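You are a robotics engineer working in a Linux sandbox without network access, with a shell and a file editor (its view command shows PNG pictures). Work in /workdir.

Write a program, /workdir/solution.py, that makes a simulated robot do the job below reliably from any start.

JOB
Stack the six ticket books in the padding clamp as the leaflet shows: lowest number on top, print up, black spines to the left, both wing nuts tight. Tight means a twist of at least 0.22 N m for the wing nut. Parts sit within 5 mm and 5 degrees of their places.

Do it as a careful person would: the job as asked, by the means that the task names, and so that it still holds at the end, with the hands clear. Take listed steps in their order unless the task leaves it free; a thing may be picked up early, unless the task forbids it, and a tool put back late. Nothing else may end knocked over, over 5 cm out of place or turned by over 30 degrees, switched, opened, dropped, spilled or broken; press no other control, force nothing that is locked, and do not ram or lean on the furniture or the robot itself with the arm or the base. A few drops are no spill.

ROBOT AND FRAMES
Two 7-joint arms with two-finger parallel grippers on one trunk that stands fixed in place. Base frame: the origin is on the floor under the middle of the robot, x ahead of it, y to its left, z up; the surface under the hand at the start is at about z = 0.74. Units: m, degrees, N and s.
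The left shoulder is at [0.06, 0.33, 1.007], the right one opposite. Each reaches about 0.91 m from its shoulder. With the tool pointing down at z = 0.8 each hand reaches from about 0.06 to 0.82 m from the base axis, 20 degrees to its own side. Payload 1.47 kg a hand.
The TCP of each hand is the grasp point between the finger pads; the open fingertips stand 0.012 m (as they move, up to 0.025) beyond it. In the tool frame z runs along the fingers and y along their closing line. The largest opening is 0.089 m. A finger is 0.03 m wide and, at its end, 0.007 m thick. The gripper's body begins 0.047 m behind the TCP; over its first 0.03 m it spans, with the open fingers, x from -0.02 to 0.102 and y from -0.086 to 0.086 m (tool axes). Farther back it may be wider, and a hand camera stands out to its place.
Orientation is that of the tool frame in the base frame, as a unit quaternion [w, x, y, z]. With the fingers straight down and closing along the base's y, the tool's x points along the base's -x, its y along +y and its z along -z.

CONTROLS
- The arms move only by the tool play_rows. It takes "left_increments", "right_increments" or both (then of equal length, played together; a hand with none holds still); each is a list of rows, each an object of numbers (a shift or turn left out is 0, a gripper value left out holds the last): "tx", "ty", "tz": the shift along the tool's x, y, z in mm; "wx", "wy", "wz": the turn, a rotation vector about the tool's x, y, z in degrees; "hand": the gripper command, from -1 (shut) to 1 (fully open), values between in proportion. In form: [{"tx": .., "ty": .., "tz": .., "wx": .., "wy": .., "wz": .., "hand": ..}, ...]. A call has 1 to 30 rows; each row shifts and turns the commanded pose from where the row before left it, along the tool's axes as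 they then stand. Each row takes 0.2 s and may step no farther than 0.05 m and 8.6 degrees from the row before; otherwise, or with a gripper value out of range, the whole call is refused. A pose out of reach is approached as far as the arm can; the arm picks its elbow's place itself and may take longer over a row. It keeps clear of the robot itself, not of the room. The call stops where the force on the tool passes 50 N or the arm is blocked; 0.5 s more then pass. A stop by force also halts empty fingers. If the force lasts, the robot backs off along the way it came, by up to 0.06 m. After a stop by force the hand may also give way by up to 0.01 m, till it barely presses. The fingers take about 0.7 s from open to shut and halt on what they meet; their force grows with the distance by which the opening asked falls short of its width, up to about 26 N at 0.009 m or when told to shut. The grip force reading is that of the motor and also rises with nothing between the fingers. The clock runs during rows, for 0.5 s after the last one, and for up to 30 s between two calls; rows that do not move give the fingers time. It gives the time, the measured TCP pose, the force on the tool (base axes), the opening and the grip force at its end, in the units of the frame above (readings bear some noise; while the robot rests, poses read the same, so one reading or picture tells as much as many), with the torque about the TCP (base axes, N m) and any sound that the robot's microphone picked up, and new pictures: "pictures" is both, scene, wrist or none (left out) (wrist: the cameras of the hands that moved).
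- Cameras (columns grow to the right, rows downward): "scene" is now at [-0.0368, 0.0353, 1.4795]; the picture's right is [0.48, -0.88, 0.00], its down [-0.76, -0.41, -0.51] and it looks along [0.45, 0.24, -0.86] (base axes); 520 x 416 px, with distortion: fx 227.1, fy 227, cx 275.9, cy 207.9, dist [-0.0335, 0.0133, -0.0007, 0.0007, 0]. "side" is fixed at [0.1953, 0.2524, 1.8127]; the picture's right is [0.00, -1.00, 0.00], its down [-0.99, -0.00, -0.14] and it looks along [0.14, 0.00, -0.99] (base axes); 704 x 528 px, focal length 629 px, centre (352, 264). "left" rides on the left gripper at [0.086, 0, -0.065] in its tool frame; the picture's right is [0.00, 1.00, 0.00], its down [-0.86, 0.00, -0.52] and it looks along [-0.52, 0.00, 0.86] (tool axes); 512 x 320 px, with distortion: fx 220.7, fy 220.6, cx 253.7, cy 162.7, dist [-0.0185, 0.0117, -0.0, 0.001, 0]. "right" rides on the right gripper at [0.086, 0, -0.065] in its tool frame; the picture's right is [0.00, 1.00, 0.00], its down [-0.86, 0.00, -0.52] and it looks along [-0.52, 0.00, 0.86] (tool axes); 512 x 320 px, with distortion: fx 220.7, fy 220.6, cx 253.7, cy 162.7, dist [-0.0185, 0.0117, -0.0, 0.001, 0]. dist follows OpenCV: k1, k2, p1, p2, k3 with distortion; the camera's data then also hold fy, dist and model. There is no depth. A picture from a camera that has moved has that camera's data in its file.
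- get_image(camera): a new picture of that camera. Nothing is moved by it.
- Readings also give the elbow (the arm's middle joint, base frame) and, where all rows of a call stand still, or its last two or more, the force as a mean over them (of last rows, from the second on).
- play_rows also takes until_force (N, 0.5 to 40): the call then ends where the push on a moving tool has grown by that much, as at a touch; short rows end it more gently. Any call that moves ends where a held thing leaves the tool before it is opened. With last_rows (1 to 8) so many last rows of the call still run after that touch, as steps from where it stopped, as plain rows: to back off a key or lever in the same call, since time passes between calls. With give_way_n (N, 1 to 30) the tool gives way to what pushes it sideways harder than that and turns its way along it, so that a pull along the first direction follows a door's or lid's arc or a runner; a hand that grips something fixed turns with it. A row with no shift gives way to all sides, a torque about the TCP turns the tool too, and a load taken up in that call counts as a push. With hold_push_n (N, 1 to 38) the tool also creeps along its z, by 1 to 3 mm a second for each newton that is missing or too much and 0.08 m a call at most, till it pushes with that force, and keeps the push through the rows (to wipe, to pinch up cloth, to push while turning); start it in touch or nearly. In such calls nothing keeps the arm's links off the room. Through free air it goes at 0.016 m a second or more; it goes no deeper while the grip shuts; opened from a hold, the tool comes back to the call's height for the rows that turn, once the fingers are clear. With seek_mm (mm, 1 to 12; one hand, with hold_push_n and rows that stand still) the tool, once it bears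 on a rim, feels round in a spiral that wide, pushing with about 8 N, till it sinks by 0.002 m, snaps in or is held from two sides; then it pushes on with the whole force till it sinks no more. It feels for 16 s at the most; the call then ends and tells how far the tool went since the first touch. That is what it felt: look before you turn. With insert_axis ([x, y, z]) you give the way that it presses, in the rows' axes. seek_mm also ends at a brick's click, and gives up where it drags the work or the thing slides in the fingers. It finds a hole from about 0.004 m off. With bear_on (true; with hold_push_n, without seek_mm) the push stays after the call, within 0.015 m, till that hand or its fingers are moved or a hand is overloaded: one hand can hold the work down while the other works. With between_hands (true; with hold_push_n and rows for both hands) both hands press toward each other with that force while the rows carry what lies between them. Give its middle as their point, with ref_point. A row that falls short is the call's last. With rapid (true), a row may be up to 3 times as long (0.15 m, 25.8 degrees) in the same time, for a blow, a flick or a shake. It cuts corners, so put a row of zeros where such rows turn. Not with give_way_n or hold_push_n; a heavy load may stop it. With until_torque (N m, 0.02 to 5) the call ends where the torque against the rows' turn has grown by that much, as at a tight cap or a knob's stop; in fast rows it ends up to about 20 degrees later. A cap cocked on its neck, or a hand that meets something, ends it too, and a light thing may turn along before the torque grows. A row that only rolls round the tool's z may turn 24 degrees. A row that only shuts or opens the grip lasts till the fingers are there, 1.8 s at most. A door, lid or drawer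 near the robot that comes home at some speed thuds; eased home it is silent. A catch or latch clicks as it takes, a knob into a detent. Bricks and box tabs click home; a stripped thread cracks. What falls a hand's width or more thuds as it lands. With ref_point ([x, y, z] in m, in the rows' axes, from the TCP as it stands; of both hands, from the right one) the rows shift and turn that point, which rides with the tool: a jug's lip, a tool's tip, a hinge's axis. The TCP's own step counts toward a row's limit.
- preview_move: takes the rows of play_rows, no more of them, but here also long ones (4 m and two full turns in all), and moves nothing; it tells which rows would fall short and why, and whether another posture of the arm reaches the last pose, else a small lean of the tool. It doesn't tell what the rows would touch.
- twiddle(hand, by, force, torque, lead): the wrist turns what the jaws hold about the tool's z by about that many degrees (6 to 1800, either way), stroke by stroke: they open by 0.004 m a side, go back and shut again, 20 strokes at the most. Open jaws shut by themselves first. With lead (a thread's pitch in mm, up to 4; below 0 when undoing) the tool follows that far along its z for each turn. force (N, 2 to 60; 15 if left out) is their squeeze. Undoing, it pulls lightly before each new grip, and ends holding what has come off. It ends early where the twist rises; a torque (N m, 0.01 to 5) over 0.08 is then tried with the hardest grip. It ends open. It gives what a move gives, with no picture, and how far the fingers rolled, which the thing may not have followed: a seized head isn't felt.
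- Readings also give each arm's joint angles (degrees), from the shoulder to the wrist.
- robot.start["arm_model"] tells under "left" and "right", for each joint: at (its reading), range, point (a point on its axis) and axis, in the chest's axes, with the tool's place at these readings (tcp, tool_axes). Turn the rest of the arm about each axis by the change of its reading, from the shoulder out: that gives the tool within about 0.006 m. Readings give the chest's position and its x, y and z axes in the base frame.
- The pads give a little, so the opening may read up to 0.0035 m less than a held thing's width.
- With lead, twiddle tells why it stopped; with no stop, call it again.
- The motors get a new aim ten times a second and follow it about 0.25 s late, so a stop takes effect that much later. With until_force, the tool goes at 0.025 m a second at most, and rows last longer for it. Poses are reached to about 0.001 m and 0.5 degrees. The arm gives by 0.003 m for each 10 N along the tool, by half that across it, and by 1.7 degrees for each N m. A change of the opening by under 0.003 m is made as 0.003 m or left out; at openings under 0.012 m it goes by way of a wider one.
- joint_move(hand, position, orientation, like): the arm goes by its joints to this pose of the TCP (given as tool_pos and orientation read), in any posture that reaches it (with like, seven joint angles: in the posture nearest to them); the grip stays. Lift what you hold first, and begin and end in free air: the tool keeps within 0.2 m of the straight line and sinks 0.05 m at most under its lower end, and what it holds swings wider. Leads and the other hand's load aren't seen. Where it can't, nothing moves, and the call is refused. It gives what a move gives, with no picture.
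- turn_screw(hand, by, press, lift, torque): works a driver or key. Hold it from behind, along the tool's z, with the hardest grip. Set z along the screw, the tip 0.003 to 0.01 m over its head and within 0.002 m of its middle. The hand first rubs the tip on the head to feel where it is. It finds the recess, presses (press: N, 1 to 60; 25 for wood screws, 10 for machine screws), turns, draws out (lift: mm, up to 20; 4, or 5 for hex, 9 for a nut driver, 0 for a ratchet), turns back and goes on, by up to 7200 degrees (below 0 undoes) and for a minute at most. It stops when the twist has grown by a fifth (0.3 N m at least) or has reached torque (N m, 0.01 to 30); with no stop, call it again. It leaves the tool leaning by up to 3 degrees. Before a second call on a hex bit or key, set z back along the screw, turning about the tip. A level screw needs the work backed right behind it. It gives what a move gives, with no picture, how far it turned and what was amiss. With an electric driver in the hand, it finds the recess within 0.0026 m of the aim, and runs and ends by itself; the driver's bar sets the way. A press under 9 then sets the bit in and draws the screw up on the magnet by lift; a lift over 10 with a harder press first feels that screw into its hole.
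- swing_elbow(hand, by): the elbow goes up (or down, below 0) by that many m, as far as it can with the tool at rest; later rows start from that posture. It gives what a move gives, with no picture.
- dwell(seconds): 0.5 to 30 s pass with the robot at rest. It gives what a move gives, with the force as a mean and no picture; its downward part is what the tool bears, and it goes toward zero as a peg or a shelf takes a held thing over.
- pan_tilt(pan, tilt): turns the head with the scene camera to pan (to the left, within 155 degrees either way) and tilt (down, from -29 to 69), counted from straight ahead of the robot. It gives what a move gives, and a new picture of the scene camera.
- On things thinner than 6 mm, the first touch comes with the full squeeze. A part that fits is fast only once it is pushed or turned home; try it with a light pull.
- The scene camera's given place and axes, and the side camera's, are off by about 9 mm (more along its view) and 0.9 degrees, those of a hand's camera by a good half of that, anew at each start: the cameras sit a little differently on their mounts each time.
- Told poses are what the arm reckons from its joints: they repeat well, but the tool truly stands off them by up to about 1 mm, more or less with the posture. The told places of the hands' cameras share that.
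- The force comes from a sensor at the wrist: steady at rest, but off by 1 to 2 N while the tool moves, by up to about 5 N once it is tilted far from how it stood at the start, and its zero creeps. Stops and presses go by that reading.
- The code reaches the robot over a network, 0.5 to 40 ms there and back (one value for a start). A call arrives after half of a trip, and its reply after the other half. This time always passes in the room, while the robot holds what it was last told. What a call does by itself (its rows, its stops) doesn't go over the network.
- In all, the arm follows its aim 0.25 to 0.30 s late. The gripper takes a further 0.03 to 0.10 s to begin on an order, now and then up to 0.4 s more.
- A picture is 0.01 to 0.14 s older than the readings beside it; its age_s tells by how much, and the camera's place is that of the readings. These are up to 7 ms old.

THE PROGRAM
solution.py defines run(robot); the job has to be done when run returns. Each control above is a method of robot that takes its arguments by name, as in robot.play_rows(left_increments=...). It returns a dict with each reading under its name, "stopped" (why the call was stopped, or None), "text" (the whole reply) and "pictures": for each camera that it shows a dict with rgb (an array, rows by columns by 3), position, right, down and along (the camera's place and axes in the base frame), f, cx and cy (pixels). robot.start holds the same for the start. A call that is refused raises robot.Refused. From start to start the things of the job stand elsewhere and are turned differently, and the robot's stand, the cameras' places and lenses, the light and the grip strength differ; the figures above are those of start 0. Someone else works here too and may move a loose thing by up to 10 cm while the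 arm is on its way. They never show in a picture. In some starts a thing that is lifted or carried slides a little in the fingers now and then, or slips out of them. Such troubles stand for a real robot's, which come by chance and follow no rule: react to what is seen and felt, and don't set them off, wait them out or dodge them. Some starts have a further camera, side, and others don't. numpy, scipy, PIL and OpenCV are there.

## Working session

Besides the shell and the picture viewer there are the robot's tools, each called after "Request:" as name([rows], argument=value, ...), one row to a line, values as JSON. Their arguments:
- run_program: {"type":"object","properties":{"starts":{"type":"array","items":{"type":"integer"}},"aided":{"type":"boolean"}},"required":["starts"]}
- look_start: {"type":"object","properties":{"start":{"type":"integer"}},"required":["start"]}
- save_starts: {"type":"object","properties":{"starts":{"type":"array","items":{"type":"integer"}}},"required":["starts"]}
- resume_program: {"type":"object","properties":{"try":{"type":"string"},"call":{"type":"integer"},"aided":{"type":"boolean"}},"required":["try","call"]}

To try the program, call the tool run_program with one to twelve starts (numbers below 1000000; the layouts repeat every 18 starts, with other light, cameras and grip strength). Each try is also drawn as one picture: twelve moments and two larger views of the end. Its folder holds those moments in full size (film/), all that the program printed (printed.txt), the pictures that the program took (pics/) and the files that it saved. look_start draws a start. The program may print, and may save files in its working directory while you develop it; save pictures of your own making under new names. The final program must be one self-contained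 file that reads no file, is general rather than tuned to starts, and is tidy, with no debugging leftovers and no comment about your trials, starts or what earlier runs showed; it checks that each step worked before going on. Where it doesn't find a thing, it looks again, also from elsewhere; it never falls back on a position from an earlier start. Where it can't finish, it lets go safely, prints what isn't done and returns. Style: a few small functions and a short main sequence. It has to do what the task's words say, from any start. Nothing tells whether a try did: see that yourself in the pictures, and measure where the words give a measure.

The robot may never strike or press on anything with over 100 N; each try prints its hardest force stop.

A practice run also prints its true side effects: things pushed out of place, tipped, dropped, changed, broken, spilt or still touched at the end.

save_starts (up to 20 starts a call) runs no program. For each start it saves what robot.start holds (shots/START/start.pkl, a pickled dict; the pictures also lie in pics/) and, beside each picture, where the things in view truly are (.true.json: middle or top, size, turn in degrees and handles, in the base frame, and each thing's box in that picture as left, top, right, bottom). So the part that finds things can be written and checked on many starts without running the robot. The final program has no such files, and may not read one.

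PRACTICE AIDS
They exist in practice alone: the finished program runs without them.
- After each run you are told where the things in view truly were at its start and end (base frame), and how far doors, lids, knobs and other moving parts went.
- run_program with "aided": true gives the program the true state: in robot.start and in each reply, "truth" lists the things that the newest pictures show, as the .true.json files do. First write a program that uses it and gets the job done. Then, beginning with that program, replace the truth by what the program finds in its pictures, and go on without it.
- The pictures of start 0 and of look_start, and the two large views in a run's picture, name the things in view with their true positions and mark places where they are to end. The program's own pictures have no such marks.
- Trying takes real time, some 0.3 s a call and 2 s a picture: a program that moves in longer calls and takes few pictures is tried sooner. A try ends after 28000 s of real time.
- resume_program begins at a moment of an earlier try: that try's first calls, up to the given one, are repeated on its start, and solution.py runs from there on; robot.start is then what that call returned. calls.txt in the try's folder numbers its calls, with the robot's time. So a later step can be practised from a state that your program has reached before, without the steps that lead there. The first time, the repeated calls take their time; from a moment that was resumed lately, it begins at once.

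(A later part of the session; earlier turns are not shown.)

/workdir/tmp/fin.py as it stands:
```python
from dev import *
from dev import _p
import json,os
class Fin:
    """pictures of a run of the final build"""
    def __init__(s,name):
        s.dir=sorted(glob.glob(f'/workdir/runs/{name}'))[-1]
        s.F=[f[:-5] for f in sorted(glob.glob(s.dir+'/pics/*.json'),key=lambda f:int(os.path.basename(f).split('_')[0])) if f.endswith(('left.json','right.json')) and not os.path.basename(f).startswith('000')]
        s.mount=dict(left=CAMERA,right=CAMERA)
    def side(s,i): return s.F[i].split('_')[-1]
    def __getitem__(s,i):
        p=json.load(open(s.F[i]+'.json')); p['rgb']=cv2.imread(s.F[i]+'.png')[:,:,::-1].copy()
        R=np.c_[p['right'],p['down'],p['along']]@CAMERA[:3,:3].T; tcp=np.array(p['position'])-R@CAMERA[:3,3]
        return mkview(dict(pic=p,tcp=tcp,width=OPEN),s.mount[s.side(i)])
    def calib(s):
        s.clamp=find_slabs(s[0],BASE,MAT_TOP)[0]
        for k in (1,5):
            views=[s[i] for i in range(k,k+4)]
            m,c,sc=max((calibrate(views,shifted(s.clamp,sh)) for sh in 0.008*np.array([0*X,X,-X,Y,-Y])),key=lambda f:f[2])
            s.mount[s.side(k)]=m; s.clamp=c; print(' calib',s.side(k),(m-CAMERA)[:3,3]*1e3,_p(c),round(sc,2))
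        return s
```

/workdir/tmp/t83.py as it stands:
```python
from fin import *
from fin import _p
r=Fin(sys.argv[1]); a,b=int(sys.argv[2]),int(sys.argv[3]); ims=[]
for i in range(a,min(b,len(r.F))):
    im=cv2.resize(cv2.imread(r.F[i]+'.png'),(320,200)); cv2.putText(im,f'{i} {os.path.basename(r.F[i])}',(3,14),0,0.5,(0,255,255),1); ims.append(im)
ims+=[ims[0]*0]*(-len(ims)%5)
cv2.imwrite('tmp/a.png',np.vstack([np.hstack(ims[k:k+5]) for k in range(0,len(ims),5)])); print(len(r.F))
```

Request:
run_program(starts=[87,88,95,96,97,98,99,100,101,102,103,104])

```text
start 87: the program ran to its end; ended at 1548 s after 809 calls; force stops 0; side effects: none; picture: runs/039_start87/film.png
truly, at the start (base frame, m): corner guide middle [0.573, -0.002, 0.819], turned -90.0 degrees; corner guide middle [0.573, -0.072, 0.819], turned -90.0 degrees; orange ticket book middle [0.344, 0.43, 0.76], turned -90.0 degrees; blue ticket book middle [0.422, -0.05, 0.76], turned -90.0 degrees; green ticket book middle [0.501, 0.43, 0.76], turned -90.0 degrees; pink ticket book middle [0.422, 0.43, 0.76], turned -90.0 degrees; yellow ticket book middle [0.344, -0.05, 0.76], turned -90.0 degrees; white ticket book middle [0.58, 0.43, 0.76], turned -90.0 degrees; pressing board middle [0.501, -0.05, 0.758], turned -90.0 degrees; pressing board middle [0.52, 0.19, 0.758], turned -90.0 degrees; top bar middle [0.581, 0.19, 0.758], turned -90.0 degrees; steel collar middle [0.578, 0.545, 0.756], turned 100.0 degrees; steel collar middle [0.496, -0.191, 0.756], turned 44.0 degrees; wing nut middle [0.471, 0.589, 0.751], turned -10.0 degrees; wing nut middle [0.362, -0.156, 0.763], turned -153.0 degrees; padding clamp base middle [0.417, 0.19, 0.839], turned -90.0 degrees
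truly, at the end (base frame, m): corner guide middle [0.437, 0.126, 0.823], turned -90.0 degrees; corner guide middle [0.437, 0.256, 0.824], turned 0.0 degrees; orange ticket book middle [0.415, 0.191, 0.793], turned -89.0 degrees; blue ticket book middle [0.414, 0.191, 0.809], turned -90.0 degrees; green ticket book middle [0.417, 0.191, 0.825], turned -90.0 degrees; pink ticket book middle [0.416, 0.191, 0.84], turned -90.0 degrees; yellow ticket book middle [0.417, 0.193, 0.856], turned -90.0 degrees; white ticket book middle [0.417, 0.192, 0.872], turned -90.0 degrees; pressing board middle [0.415, 0.19, 0.78], turned -91.0 degrees; pressing board middle [0.417, 0.191, 0.886], turned -90.0 degrees; top bar middle [0.417, 0.192, 0.898], turned 90.0 degrees; steel collar middle [0.416, 0.299, 0.908], turned -35.0 degrees; steel collar middle [0.417, 0.084, 0.908], turned 1.0 degrees; wing nut middle [0.417, 0.083, 0.923], turned 55.0 degrees; wing nut middle [0.416, 0.299, 0.923], turned 1.0 degrees
Trouble with the ticket book: the left arm was stopped: stopped in row 4 (left hand): the held thing left the tool; the commanded pose is now the measured one.
Trouble with the ticket book: it has slid in the fingers.
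The books are stacked in the clamp and both wing nuts are tight.

start 88: the program ran to its end; ended at 1486 s after 839 calls; force stops 0; side effects: none; picture: runs/039_start88/film.png
truly, at the start (base frame, m): corner guide middle [0.522, 0.048, 0.819], turned -90.0 degrees; corner guide middle [0.523, -0.022, 0.819], turned -90.0 degrees; orange ticket book middle [0.294, 0.48, 0.76], turned -90.0 degrees; blue ticket book middle [0.372, 0.0, 0.76], turned -90.0 degrees; green ticket book middle [0.451, 0.48, 0.76], turned -90.0 degrees; pink ticket book middle [0.372, 0.48, 0.76], turned -90.0 degrees; yellow ticket book middle [0.294, 0.0, 0.76], turned -90.0 degrees; white ticket book middle [0.537, 0.533, 0.76], turned -85.0 degrees; pressing board middle [0.451, 0.0, 0.758], turned -90.0 degrees; pressing board middle [0.47, 0.24, 0.758], turned -90.0 degrees; top bar middle [0.531, 0.24, 0.758], turned -90.0 degrees; steel collar middle [0.432, 0.598, 0.756], turned -90.0 degrees; steel collar middle [0.286, -0.121, 0.756], turned -23.0 degrees; wing nut middle [0.389, 0.588, 0.763], turned -62.0 degrees; wing nut middle [0.447, -0.104, 0.763], turned -41.0 degrees; padding clamp base middle [0.367, 0.24, 0.839], turned -90.0 degrees
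truly, at the end (base frame, m): corner guide middle [0.388, 0.174, 0.824], turned -90.0 degrees; corner guide middle [0.388, 0.305, 0.823], turned 1.0 degrees; orange ticket book middle [0.365, 0.239, 0.794], turned -89.0 degrees; blue ticket book middle [0.365, 0.239, 0.81], turned -92.0 degrees; green ticket book middle [0.366, 0.239, 0.825], turned -90.0 degrees; pink ticket book middle [0.367, 0.238, 0.841], turned -90.0 degrees; yellow ticket book middle [0.366, 0.238, 0.857], turned -91.0 degrees; white ticket book middle [0.366, 0.239, 0.873], turned -90.0 degrees; pressing board middle [0.366, 0.24, 0.78], turned 91.0 degrees; pressing board middle [0.367, 0.239, 0.887], turned -90.0 degrees; top bar middle [0.366, 0.24, 0.899], turned -90.0 degrees; steel collar middle [0.366, 0.348, 0.908], turned -94.0 degrees; steel collar middle [0.366, 0.132, 0.91], turned 101.0 degrees; wing nut middle [0.366, 0.132, 0.925], turned -6.0 degrees; wing nut middle [0.367, 0.348, 0.922], turned 148.0 degrees; padding clamp base middle [0.367, 0.24, 0.839], turned -90.0 degrees
The books are stacked in the clamp and both wing nuts are tight.

start 95: the program ran to its end; ended at 1342 s after 748 calls; force stops 0; side effects: none; picture: runs/039_start95/film.png
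truly, at the start (base frame, m): corner guide middle [0.573, 0.047, 0.819], turned -90.0 degrees; corner guide middle [0.573, -0.023, 0.819], turned -90.0 degrees; orange ticket book middle [0.344, 0.48, 0.76], turned -90.0 degrees; blue ticket book middle [0.422, 0.0, 0.76], turned -90.0 degrees; green ticket book middle [0.501, 0.48, 0.76], turned -90.0 degrees; pink ticket book middle [0.422, 0.48, 0.76], turned -90.0 degrees; yellow ticket book middle [0.344, 0.0, 0.76], turned -90.0 degrees; white ticket book middle [0.58, 0.48, 0.76], turned -90.0 degrees; pressing board middle [0.501, 0.0, 0.758], turned -90.0 degrees; pressing board middle [0.52, 0.24, 0.758], turned -90.0 degrees; top bar middle [0.581, 0.24, 0.758], turned -90.0 degrees; steel collar middle [0.457, 0.586, 0.756], turned -25.0 degrees; steel collar middle [0.562, -0.145, 0.756], turned 159.0 degrees; wing nut middle [0.402, 0.598, 0.763], turned 0.0 degrees; wing nut middle [0.419, -0.093, 0.763], turned -178.0 degrees; padding clamp base middle [0.417, 0.24, 0.839], turned -90.0 degrees
truly, at the end (base frame, m): corner guide middle [0.436, 0.177, 0.823], turned -90.0 degrees; corner guide middle [0.437, 0.307, 0.823], turned 0.0 degrees; orange ticket book middle [0.413, 0.242, 0.793], turned -88.0 degrees; blue ticket book middle [0.413, 0.242, 0.809], turned -89.0 degrees; green ticket book middle [0.414, 0.241, 0.824], turned -90.0 degrees; pink ticket book middle [0.414, 0.241, 0.84], turned -90.0 degrees; yellow ticket book middle [0.414, 0.241, 0.856], turned -90.0 degrees; white ticket book middle [0.414, 0.241, 0.872], turned -90.0 degrees; pressing board middle [0.414, 0.243, 0.78], turned -89.0 degrees; pressing board middle [0.415, 0.241, 0.886], turned -90.0 degrees; top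 bar middle [0.415, 0.242, 0.898], turned 90.0 degrees; steel collar middle [0.415, 0.35, 0.908], turned -8.0 degrees; steel collar middle [0.416, 0.133, 0.908], turned -138.0 degrees; wing nut middle [0.416, 0.35, 0.922], turned -111.0 degrees; wing nut middle [0.416, 0.134, 0.923], turned -122.0 degrees; padding clamp base middle [0.416, 0.242, 0.839], turned -90.0 degrees
Trouble with the pressing board: the left arm was stopped: stopped in row 4 (left hand): the held thing left the tool; the commanded pose is now the measured one.
The books are stacked in the clamp and both wing nuts are tight.

start 96: the program ran to its end; ended at 1425 s after 751 calls; force stops 0; side effects: none; picture: runs/039_start96/film.png
truly, at the start (base frame, m): corner guide middle [0.523, -0.002, 0.819], turned -90.0 degrees; corner guide middle [0.523, -0.072, 0.819], turned -90.0 degrees; orange ticket book middle [0.291, 0.406, 0.76], turned -94.0 degrees; blue ticket book middle [0.372, -0.05, 0.76], turned -90.0 degrees; green ticket book middle [0.451, 0.43, 0.76], turned -90.0 degrees; pink ticket book middle [0.372, 0.43, 0.76], turned -90.0 degrees; yellow ticket book middle [0.294, -0.05, 0.76], turned -90.0 degrees; white ticket book middle [0.571, 0.51, 0.759], turned 177.0 degrees; pressing board middle [0.451, -0.05, 0.758], turned -90.0 degrees; pressing board middle [0.47, 0.19, 0.758], turned -90.0 degrees; top bar middle [0.531, 0.19, 0.758], turned -90.0 degrees; steel collar middle [0.52, 0.387, 0.756], turned 120.0 degrees; steel collar middle [0.546, -0.142, 0.756], turned -18.0 degrees; wing nut middle [0.322, 0.568, 0.763], turned -34.0 degrees; wing nut middle [0.352, -0.168, 0.763], turned 0.0 degrees; padding clamp base middle [0.367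, 0.19, 0.839], turned -90.0 degrees
truly, at the end (base frame, m): corner guide middle [0.387, 0.125, 0.823], turned -90.0 degrees; corner guide middle [0.388, 0.255, 0.823], turned 0.0 degrees; orange ticket book middle [0.365, 0.189, 0.793], turned -92.0 degrees; blue ticket book middle [0.365, 0.189, 0.809], turned -91.0 degrees; green ticket book middle [0.367, 0.19, 0.825], turned -90.0 degrees; pink ticket book middle [0.366, 0.19, 0.84], turned -91.0 degrees; yellow ticket book middle [0.365, 0.189, 0.856], turned -91.0 degrees; white ticket book middle [0.364, 0.19, 0.872], turned -90.0 degrees; pressing board middle [0.366, 0.189, 0.78], turned -91.0 degrees; pressing board middle [0.365, 0.19, 0.886], turned 90.0 degrees; top bar middle [0.366, 0.189, 0.898], turned -90.0 degrees; steel collar middle [0.367, 0.298, 0.908], turned 99.0 degrees; steel collar middle [0.366, 0.082, 0.908], turned -75.0 degrees; wing nut middle [0.366, 0.082, 0.923], turned -91.0 degrees; wing nut middle [0.367, 0.298, 0.923], turned -51.0 degrees; padding clamp base middle [0.367, 0.19, 0.839], turned -90.0 degrees
Trouble with the ticket book: the left arm was stopped: stopped in row 4 (left hand): the held thing left the tool; the commanded pose is now the measured one.
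The books are stacked in the clamp and both wing nuts are tight.

start 97: the program ran to its end; ended at 1413 s after 742 calls; force stops 0; side effects: none; picture: runs/039_start97/film.png
truly, at the start (base frame, m): corner guide middle [0.523, 0.047, 0.819], turned -90.0 degrees; corner guide middle [0.523, -0.023, 0.819], turned -90.0 degrees; orange ticket book middle [0.282, 0.541, 0.76], turned -83.0 degrees; blue ticket book middle [0.372, 0.0, 0.76], turned -90.0 degrees; green ticket book middle [0.451, 0.48, 0.76], turned -90.0 degrees; pink ticket book middle [0.372, 0.48, 0.76], turned -90.0 degrees; yellow ticket book middle [0.294, 0.0, 0.76], turned -90.0 degrees; white ticket book middle [0.53, 0.48, 0.76], turned -90.0 degrees; pressing board middle [0.451, 0.0, 0.758], turned -90.0 degrees; pressing board middle [0.47, 0.24, 0.758], turned -90.0 degrees; top bar middle [0.531, 0.24, 0.758], turned -90.0 degrees; steel collar middle [0.472, 0.617, 0.756], turned 22.0 degrees; steel collar middle [0.258, 0.114, 0.756], turned -13.0 degrees; wing nut middle [0.364, 0.64, 0.756], turned 116.0 degrees; wing nut middle [0.352, -0.118, 0.763], turned 0.0 degrees; padding clamp base middle [0.367, 0.24, 0.839], turned -90.0 degrees
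truly, at the end (base frame, m): corner guide middle [0.388, 0.175, 0.824], turned -90.0 degrees; corner guide middle [0.388, 0.305, 0.823], turned 1.0 degrees; orange ticket book middle [0.366, 0.24, 0.793], turned -88.0 degrees; blue ticket book middle [0.366, 0.239, 0.809], turned -90.0 degrees; green ticket book middle [0.367, 0.24, 0.825], turned -90.0 degrees; pink ticket book middle [0.368, 0.239, 0.84], turned -90.0 degrees; yellow ticket book middle [0.367, 0.24, 0.856], turned -90.0 degrees; white ticket book middle [0.367, 0.239, 0.872], turned -90.0 degrees; pressing board middle [0.366, 0.24, 0.78], turned 91.0 degrees; pressing board middle [0.366, 0.24, 0.886], turned -90.0 degrees; top bar middle [0.368, 0.239, 0.898], turned -90.0 degrees; steel collar middle [0.367, 0.349, 0.908], turned 12.0 degrees; steel collar middle [0.367, 0.131, 0.908], turned 62.0 degrees; wing nut middle [0.367, 0.348, 0.923], turned -179.0 degrees; wing nut middle [0.367, 0.132, 0.923], turned 41.0 degrees; padding clamp base middle [0.367, 0.24, 0.839], turned -90.0 degrees
Trouble with the collar: the fingers missed it.
The books are stacked in the clamp and both wing nuts are tight.

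start 98: the program ran to its end; ended at 1583 s after 845 calls; force stops 0; side effects: none; picture: runs/039_start98/film.png
truly, at the start (base frame, m): corner guide middle [0.522, 0.048, 0.819], turned -90.0 degrees; corner guide middle [0.523, -0.022, 0.819], turned -90.0 degrees; orange ticket book middle [0.294, 0.48, 0.76], turned -90.0 degrees; blue ticket book middle [0.372, 0.0, 0.76], turned -90.0 degrees; green ticket book middle [0.451, 0.48, 0.76], turned -90.0 degrees; pink ticket book middle [0.372, 0.48, 0.76], turned -90.0 degrees; yellow ticket book middle [0.294, 0.0, 0.76], turned -90.0 degrees; white ticket book middle [0.53, 0.48, 0.76], turned -90.0 degrees; pressing board middle [0.451, 0.0, 0.758], turned -90.0 degrees; pressing board middle [0.47, 0.24, 0.758], turned -90.0 degrees; top bar middle [0.531, 0.24, 0.758], turned -90.0 degrees; steel collar middle [0.267, 0.601, 0.756], turned -173.0 degrees; steel collar middle [0.522, -0.134, 0.756], turned -93.0 degrees; wing nut middle [0.352, 0.598, 0.763], turned 0.0 degrees; wing nut middle [0.463, -0.129, 0.763], turned 167.0 degrees; padding clamp base middle [0.367, 0.24, 0.839], turned -90.0 degrees
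truly, at the end (base frame, m): corner guide middle [0.387, 0.175, 0.823], turned -89.0 degrees; corner guide middle [0.387, 0.305, 0.824], turned -1.0 degrees; orange ticket book middle [0.365, 0.241, 0.793], turned -89.0 degrees; blue ticket book middle [0.365, 0.239, 0.809], turned -92.0 degrees; green ticket book middle [0.365, 0.24, 0.825], turned -90.0 degrees; pink ticket book middle [0.366, 0.239, 0.84], turned -90.0 degrees; yellow ticket book middle [0.366, 0.239, 0.856], turned -90.0 degrees; white ticket book middle [0.366, 0.24, 0.872], turned -90.0 degrees; pressing board middle [0.364, 0.241, 0.78], turned 91.0 degrees; pressing board middle [0.365, 0.239, 0.886], turned 90.0 degrees; top bar middle [0.366, 0.239, 0.898], turned 90.0 degrees; steel collar middle [0.366, 0.347, 0.908], turned 148.0 degrees; steel collar middle [0.366, 0.132, 0.908], turned -60.0 degrees; wing nut middle [0.366, 0.132, 0.923], turned -122.0 degrees; wing nut middle [0.366, 0.348, 0.923], turned 111.0 degrees; padding clamp base middle [0.366, 0.24, 0.839], turned -90.0 degrees
Trouble with the ticket book: something is in the fingers' way.
Trouble with the top bar: it doesn't sit in its place.
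Trouble with the top bar: it doesn't sit in its place.
The books are stacked in the clamp and both wing nuts are tight.

start 99: the program ran to its end; ended at 1414 s after 758 calls; force stops 0; side effects: none; picture: runs/039_start99/film.png
truly, at the start (base frame, m): corner guide middle [0.573, -0.002, 0.819], turned -90.0 degrees; corner guide middle [0.573, -0.072, 0.819], turned -90.0 degrees; orange ticket book middle [0.344, 0.43, 0.76], turned -90.0 degrees; blue ticket book middle [0.422, -0.05, 0.76], turned -90.0 degrees; green ticket book middle [0.501, 0.43, 0.76], turned -90.0 degrees; pink ticket book middle [0.422, 0.43, 0.76], turned -90.0 degrees; yellow ticket book middle [0.344, -0.05, 0.76], turned -90.0 degrees; white ticket book middle [0.58, 0.43, 0.76], turned -90.0 degrees; pressing board middle [0.501, -0.05, 0.758], turned -90.0 degrees; pressing board middle [0.52, 0.19, 0.758], turned -90.0 degrees; top bar middle [0.581, 0.19, 0.758], turned -90.0 degrees; steel collar middle [0.347, 0.586, 0.752], turned -19.0 degrees; steel collar middle [0.58, -0.166, 0.756], turned 81.0 degrees; wing nut middle [0.433, 0.566, 0.763], turned 146.0 degrees; wing nut middle [0.406, -0.198, 0.763], turned 161.0 degrees; padding clamp base middle [0.417, 0.19, 0.839], turned -90.0 degrees
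truly, at the end (base frame, m): corner guide middle [0.438, 0.125, 0.823], turned -90.0 degrees; corner guide middle [0.438, 0.255, 0.823], turned 1.0 degrees; orange ticket book middle [0.415, 0.19, 0.794], turned -90.0 degrees; blue ticket book middle [0.415, 0.189, 0.81], turned -90.0 degrees; green ticket book middle [0.416, 0.19, 0.825], turned -90.0 degrees; pink ticket book middle [0.416, 0.189, 0.841], turned -90.0 degrees; yellow ticket book middle [0.416, 0.19, 0.857], turned -90.0 degrees; white ticket book middle [0.416, 0.19, 0.873], turned -90.0 degrees; pressing board middle [0.416, 0.19, 0.78], turned -92.0 degrees; pressing board middle [0.417, 0.189, 0.887], turned -90.0 degrees; top bar middle [0.418, 0.19, 0.899], turned 90.0 degrees; steel collar middle [0.418, 0.082, 0.908], turned 56.0 degrees; steel collar middle [0.417, 0.298, 0.91], turned 115.0 degrees; wing nut middle [0.417, 0.298, 0.925], turned 30.0 degrees; wing nut middle [0.417, 0.082, 0.923], turned -160.0 degrees
The books are stacked in the clamp and both wing nuts are tight.

start 100: the program ran to its end; ended at 795 s after 441 calls; force stops 0; side effects: none; picture: runs/039_start100/film.png
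truly, at the start (base frame, m): corner guide middle [0.623, -0.002, 0.819], turned -90.0 degrees; corner guide middle [0.623, -0.072, 0.819], turned -90.0 degrees; orange ticket book middle [0.394, 0.43, 0.76], turned -90.0 degrees; blue ticket book middle [0.472, -0.05, 0.76], turned -90.0 degrees; green ticket book middle [0.551, 0.43, 0.76], turned -90.0 degrees; pink ticket book middle [0.472, 0.43, 0.76], turned -90.0 degrees; yellow ticket book middle [0.394, -0.05, 0.76], turned -90.0 degrees; white ticket book middle [0.63, 0.43, 0.76], turned -90.0 degrees; pressing board middle [0.585, -0.158, 0.758], turned 155.0 degrees; pressing board middle [0.57, 0.19, 0.758], turned -90.0 degrees; top bar middle [0.631, 0.19, 0.758], turned -90.0 degrees; steel collar middle [0.598, 0.588, 0.751], turned -115.0 degrees; steel collar middle [0.675, -0.068, 0.751], turned 21.0 degrees; wing nut middle [0.473, 0.597, 0.749], turned 163.0 degrees; wing nut middle [0.465, -0.213, 0.753], turned 119.0 degrees; padding clamp base middle [0.467, 0.19, 0.839], turned -90.0 degrees
truly, at the end (base frame, m): corner guide middle [0.487, 0.125, 0.823], turned -90.0 degrees; corner guide middle [0.492, 0.259, 0.824], turned 0.0 degrees; orange ticket book middle [0.394, 0.43, 0.76], turned -90.0 degrees; blue ticket book middle [0.472, -0.05, 0.76], turned -90.0 degrees; green ticket book middle [0.551, 0.43, 0.76], turned -90.0 degrees; pink ticket book middle [0.472, 0.43, 0.76], turned -90.0 degrees; yellow ticket book middle [0.394, -0.05, 0.76], turned -90.0 degrees; white ticket book middle [0.63, 0.43, 0.76], turned -90.0 degrees; pressing board middle [0.585, -0.158, 0.758], turned 155.0 degrees; pressing board middle [0.57, 0.19, 0.758], turned -90.0 degrees; top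 bar middle [0.631, 0.19, 0.758], turned -90.0 degrees; steel collar middle [0.598, 0.588, 0.751], turned -115.0 degrees; steel collar middle [0.675, -0.068, 0.751], turned 21.0 degrees; wing nut middle [0.473, 0.597, 0.749], turned 163.0 degrees; wing nut middle [0.465, -0.213, 0.753], turned 120.0 degrees
Trouble with the corner guide: it doesn't sit in its place.
Trouble with the corner guide: the hand can't get at it.
Trouble with the corner guide: the hand can't get at it.
Trouble with the corner guide: the hand can't get at it.
Trouble with the corner guide: the hand can't get at it.
Trouble with the corner guide: the hand can't get at it.
Trouble with the corner guide: the hand can't get at it.
Trouble with the corner guide: the hand can't get at it.
Stopped: the corner guide could not be put in its place. Not done: corner guide, pressing board, ticket book, ticket book, ticket book, ticket book, ticket book, ticket book, pressing board, top bar, collar, wing nut, tightening the nuts.

start 101: the program ran to its end; ended at 1477 s after 789 calls; force stops 0; side effects: none; picture: runs/039_start101/film.png
truly, at the start (base frame, m): corner guide middle [0.623, 0.047, 0.819], turned -90.0 degrees; corner guide middle [0.623, -0.023, 0.819], turned -90.0 degrees; orange ticket book middle [0.363, 0.457, 0.76], turned 102.0 degrees; blue ticket book middle [0.472, 0.0, 0.76], turned -90.0 degrees; green ticket book middle [0.551, 0.48, 0.76], turned -90.0 degrees; pink ticket book middle [0.472, 0.48, 0.76], turned -90.0 degrees; yellow ticket book middle [0.394, 0.0, 0.76], turned -90.0 degrees; white ticket book middle [0.637, 0.505, 0.76], turned 103.0 degrees; pressing board middle [0.551, 0.0, 0.758], turned -90.0 degrees; pressing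 board middle [0.57, 0.24, 0.758], turned -90.0 degrees; top bar middle [0.631, 0.24, 0.758], turned -90.0 degrees; steel collar middle [0.44, 0.642, 0.752], turned -3.0 degrees; steel collar middle [0.377, -0.13, 0.756], turned 166.0 degrees; wing nut middle [0.406, 0.571, 0.763], turned 22.0 degrees; wing nut middle [0.416, -0.169, 0.749], turned 164.0 degrees; padding clamp base middle [0.467, 0.24, 0.839], turned -90.0 degrees
truly, at the end (base frame, m): corner guide middle [0.488, 0.175, 0.823], turned -90.0 degrees; corner guide middle [0.488, 0.305, 0.823], turned 1.0 degrees; orange ticket book middle [0.466, 0.24, 0.793], turned -88.0 degrees; blue ticket book middle [0.465, 0.24, 0.809], turned -91.0 degrees; green ticket book middle [0.466, 0.241, 0.825], turned -90.0 degrees; pink ticket book middle [0.466, 0.239, 0.84], turned -90.0 degrees; yellow ticket book middle [0.465, 0.24, 0.856], turned -91.0 degrees; white ticket book middle [0.465, 0.24, 0.872], turned -90.0 degrees; pressing board middle [0.466, 0.24, 0.78], turned -91.0 degrees; pressing board middle [0.466, 0.239, 0.886], turned 90.0 degrees; top bar middle [0.466, 0.24, 0.898], turned 90.0 degrees; steel collar middle [0.466, 0.348, 0.908], turned -29.0 degrees; steel collar middle [0.466, 0.132, 0.908], turned -74.0 degrees; wing nut middle [0.467, 0.132, 0.923], turned 61.0 degrees; wing nut middle [0.467, 0.348, 0.923], turned -84.0 degrees; padding clamp base middle [0.467, 0.24, 0.839], turned -90.0 degrees
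Trouble with the top bar: the fingers missed it.
The books are stacked in the clamp and both wing nuts are tight.

start 102: the program ran to its end; ended at 1486 s after 825 calls; force stops 0; side effects: none; picture: runs/039_start102/film.png
truly, at the start (base frame, m): corner guide middle [0.523, 0.097, 0.819], turned -90.0 degrees; corner guide middle [0.523, 0.027, 0.819], turned -90.0 degrees; orange ticket book middle [0.294, 0.53, 0.76], turned -90.0 degrees; blue ticket book middle [0.372, 0.05, 0.76], turned -90.0 degrees; green ticket book middle [0.451, 0.53, 0.76], turned -90.0 degrees; pink ticket book middle [0.372, 0.53, 0.76], turned -90.0 degrees; yellow ticket book middle [0.294, 0.05, 0.76], turned -90.0 degrees; white ticket book middle [0.53, 0.53, 0.76], turned -90.0 degrees; pressing board middle [0.526, -0.062, 0.758], turned 153.0 degrees; pressing board middle [0.47, 0.29, 0.758], turned -90.0 degrees; top bar middle [0.531, 0.29, 0.758], turned -90.0 degrees; steel collar middle [0.554, 0.648, 0.756], turned 147.0 degrees; steel collar middle [0.27, 0.183, 0.756], turned -58.0 degrees; wing nut middle [0.352, 0.634, 0.763], turned 68.0 degrees; wing nut middle [0.315, -0.082, 0.763], turned -97.0 degrees; padding clamp base middle [0.367, 0.29, 0.839], turned -90.0 degrees
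truly, at the end (base frame, m): corner guide middle [0.387, 0.225, 0.823], turned -90.0 degrees; corner guide middle [0.387, 0.355, 0.823], turned 0.0 degrees; orange ticket book middle [0.365, 0.29, 0.793], turned -88.0 degrees; blue ticket book middle [0.365, 0.29, 0.809], turned -91.0 degrees; green ticket book middle [0.365, 0.29, 0.825], turned -90.0 degrees; pink ticket book middle [0.366, 0.29, 0.84], turned -90.0 degrees; yellow ticket book middle [0.365, 0.291, 0.856], turned -90.0 degrees; white ticket book middle [0.366, 0.289, 0.872], turned -90.0 degrees; pressing board middle [0.364, 0.29, 0.78], turned 92.0 degrees; pressing board middle [0.366, 0.289, 0.886], turned 90.0 degrees; top bar middle [0.366, 0.29, 0.898], turned -90.0 degrees; steel collar middle [0.366, 0.398, 0.908], turned -134.0 degrees; steel collar middle [0.366, 0.182, 0.908], turned -75.0 degrees; wing nut middle [0.367, 0.182, 0.923], turned 0.0 degrees; wing nut middle [0.366, 0.398, 0.923], turned -80.0 degrees; padding clamp base middle [0.367, 0.29, 0.839], turned -90.0 degrees
The books are stacked in the clamp and both wing nuts are tight.

start 103: the program ran to its end; ended at 470 s after 287 calls; force stops 0; side effects: none; picture: runs/039_start103/film.png
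truly, at the start (base frame, m): corner guide middle [0.573, 0.097, 0.819], turned -90.0 degrees; corner guide middle [0.573, 0.027, 0.819], turned -90.0 degrees; orange ticket book middle [0.344, 0.53, 0.76], turned -90.0 degrees; blue ticket book middle [0.474, 0.075, 0.76], turned -9.0 degrees; green ticket book middle [0.501, 0.53, 0.76], turned -90.0 degrees; pink ticket book middle [0.422, 0.53, 0.76], turned -90.0 degrees; yellow ticket book middle [0.344, 0.05, 0.76], turned -90.0 degrees; white ticket book middle [0.58, 0.53, 0.76], turned -90.0 degrees; pressing board middle [0.579, -0.088, 0.758], turned 165.0 degrees; pressing board middle [0.52, 0.29, 0.758], turned -90.0 degrees; top bar middle [0.581, 0.29, 0.758], turned -90.0 degrees; steel collar middle [0.615, 0.635, 0.756], turned -136.0 degrees; steel collar middle [0.329, -0.072, 0.756], turned 83.0 degrees; wing nut middle [0.414, 0.658, 0.763], turned -154.0 degrees; wing nut middle [0.423, -0.079, 0.763], turned 77.0 degrees; padding clamp base middle [0.417, 0.29, 0.839], turned -90.0 degrees
truly, at the end (base frame, m): corner guide middle [0.438, 0.225, 0.823], turned -90.0 degrees; corner guide middle [0.438, 0.355, 0.823], turned 1.0 degrees; orange ticket book middle [0.355, 0.496, 0.76], turned -90.0 degrees; blue ticket book middle [0.474, 0.075, 0.76], turned -9.0 degrees; green ticket book middle [0.501, 0.53, 0.76], turned -90.0 degrees; pink ticket book middle [0.424, 0.53, 0.76], turned -89.0 degrees; yellow ticket book middle [0.344, 0.05, 0.76], turned -90.0 degrees; white ticket book middle [0.58, 0.53, 0.76], turned -90.0 degrees; pressing board middle [0.416, 0.29, 0.78], turned -89.0 degrees; pressing board middle [0.52, 0.29, 0.758], turned -90.0 degrees; top bar middle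 [0.581, 0.29, 0.758], turned -90.0 degrees; steel collar middle [0.615, 0.635, 0.756], turned -136.0 degrees; steel collar middle [0.329, -0.072, 0.756], turned 83.0 degrees; wing nut middle [0.414, 0.658, 0.763], turned -154.0 degrees; wing nut middle [0.423, -0.079, 0.763], turned 77.0 degrees; padding clamp base middle [0.417, 0.29, 0.839], turned -90.0 degrees
Trouble with the ticket book: something is in the fingers' way.
Trouble with the ticket book: something is in the fingers' way.
Trouble with the ticket book: something is in the fingers' way.
Trouble with the ticket book: something is in the fingers' way.
Trouble with the ticket book: something is in the fingers' way.
Trouble with the ticket book: something is in the fingers' way.
Trouble with the ticket book: something is in the fingers' way.
Trouble with the ticket book: something is in the fingers' way.
Stopped: the ticket book could not be put in its place. Not done: ticket book, ticket book, ticket book, ticket book, ticket book, ticket book, pressing board, top bar, collar, wing nut, tightening the nuts.

start 104: the program ran to its end; ended at 1319 s after 719 calls; force stops 0; side effects: none; picture: runs/039_start104/film.png
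truly, at the start (base frame, m): corner guide middle [0.623, -0.002, 0.819], turned -90.0 degrees; corner guide middle [0.623, -0.072, 0.819], turned -90.0 degrees; orange ticket book middle [0.359, 0.318, 0.76], turned -91.0 degrees; blue ticket book middle [0.472, -0.05, 0.76], turned -90.0 degrees; green ticket book middle [0.551, 0.43, 0.76], turned -90.0 degrees; pink ticket book middle [0.472, 0.43, 0.76], turned -90.0 degrees; yellow ticket book middle [0.394, -0.05, 0.76], turned -90.0 degrees; white ticket book middle [0.63, 0.43, 0.76], turned -90.0 degrees; pressing board middle [0.55, -0.039, 0.758], turned 95.0 degrees; pressing board middle [0.577, 0.234, 0.758], turned -91.0 degrees; top bar middle [0.631, 0.19, 0.758], turned -90.0 degrees; steel collar middle [0.611, 0.567, 0.756], turned 172.0 degrees; steel collar middle [0.362, 0.087, 0.756], turned -69.0 degrees; wing nut middle [0.398, 0.452, 0.763], turned 35.0 degrees; wing nut middle [0.551, -0.172, 0.763], turned -43.0 degrees; padding clamp base middle [0.467, 0.19, 0.839], turned -90.0 degrees
truly, at the end (base frame, m): corner guide middle [0.487, 0.124, 0.824], turned -89.0 degrees; corner guide middle [0.487, 0.254, 0.823], turned 0.0 degrees; orange ticket book middle [0.464, 0.189, 0.794], turned -91.0 degrees; blue ticket book middle [0.464, 0.189, 0.81], turned -91.0 degrees; green ticket book middle [0.465, 0.189, 0.825], turned -90.0 degrees; pink ticket book middle [0.465, 0.189, 0.841], turned -90.0 degrees; yellow ticket book middle [0.465, 0.188, 0.857], turned -91.0 degrees; white ticket book middle [0.465, 0.19, 0.873], turned -91.0 degrees; pressing board middle [0.463, 0.189, 0.78], turned 88.0 degrees; pressing board middle [0.465, 0.189, 0.887], turned -91.0 degrees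; top bar middle [0.465, 0.19, 0.899], turned 90.0 degrees; steel collar middle [0.466, 0.298, 0.907], turned -134.0 degrees; steel collar middle [0.465, 0.082, 0.91], turned 105.0 degrees; wing nut middle [0.466, 0.082, 0.925], turned 127.0 degrees; wing nut middle [0.467, 0.298, 0.922], turned -104.0 degrees
The books are stacked in the clamp and both wing nuts are tight.
```

```bash
cd /workdir && python tmp/t83.py 039_start100 10 40 && cp tmp/a.png tmp/b.png && python tmp/t83.py 039_start103 26 46; sed -n '60,135p' runs/039_start100/calls.txt | tr '\n' ';' | cut -c1-2500
```

```text
106
61
60 104.8 s play_rows;61 104.8 s get_image;62 106.0 s play_rows;63 109.9 s play_rows;64 111.1 s play_rows;65 113.6 s play_rows;66 114.4 s play_rows;67 114.4 s get_image;68 116.0 s play_rows;69 120.8 s play_rows;70 121.8 s play_rows;71 122.7 s play_rows;72 124.5 s play_rows;73 124.5 s get_image;74 126.7 s play_rows;75 126.7 s get_image;76 131.5 s play_rows;77 131.5 s get_image;78 134.2 s play_rows;79 135.6 s play_rows;80 135.6 s get_image;81 136.1 s preview_move;82 136.1 s preview_move;83 138.6 s play_rows;84 140.8 s play_rows;85 140.8 s get_image;86 143.8 s play_rows;87 145.4 s play_rows;88 145.4 s get_image;89 146.6 s play_rows;90 150.3 s play_rows;91 151.7 s play_rows;92 154.2 s play_rows;93 156.4 s play_rows;94 156.4 s get_image;95 158.0 s play_rows;96 161.5 s play_rows;97 180.1 s play_rows;98 181.0 s play_rows;99 182.4 s play_rows;100 184.1 s play_rows;101 184.1 s get_image;102 185.6 s play_rows;103 185.6 s get_image;104 186.4 s play_rows;105 187.6 s play_rows;106 189.5 s play_rows;107 189.5 s get_image;108 194.7 s play_rows;109 194.7 s get_image;110 197.4 s play_rows;111 198.8 s play_rows;112 198.8 s get_image;113 202.3 s play_rows;114 203.7 s play_rows;115 203.7 s get_image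;116 206.5 s play_rows;117 207.8 s play_rows;118 207.8 s get_image;119 210.5 s play_rows;120 213.1 s play_rows;121 214.5 s swing_elbow;122 215.8 s play_rows;123 215.8 s get_image;124 220.2 s play_rows;125 222.8 s play_rows;126 223.9 s play_rows;127 223.9 s get_image;128 226.6 s play_rows;129 229.3 s play_rows;130 230.8 s play_rows;131 230.8 s get_image;132 233.5 s play_rows;133 236.1 s play_rows;134 238.6 s play_rows;135 240.1 s play_rows;
```

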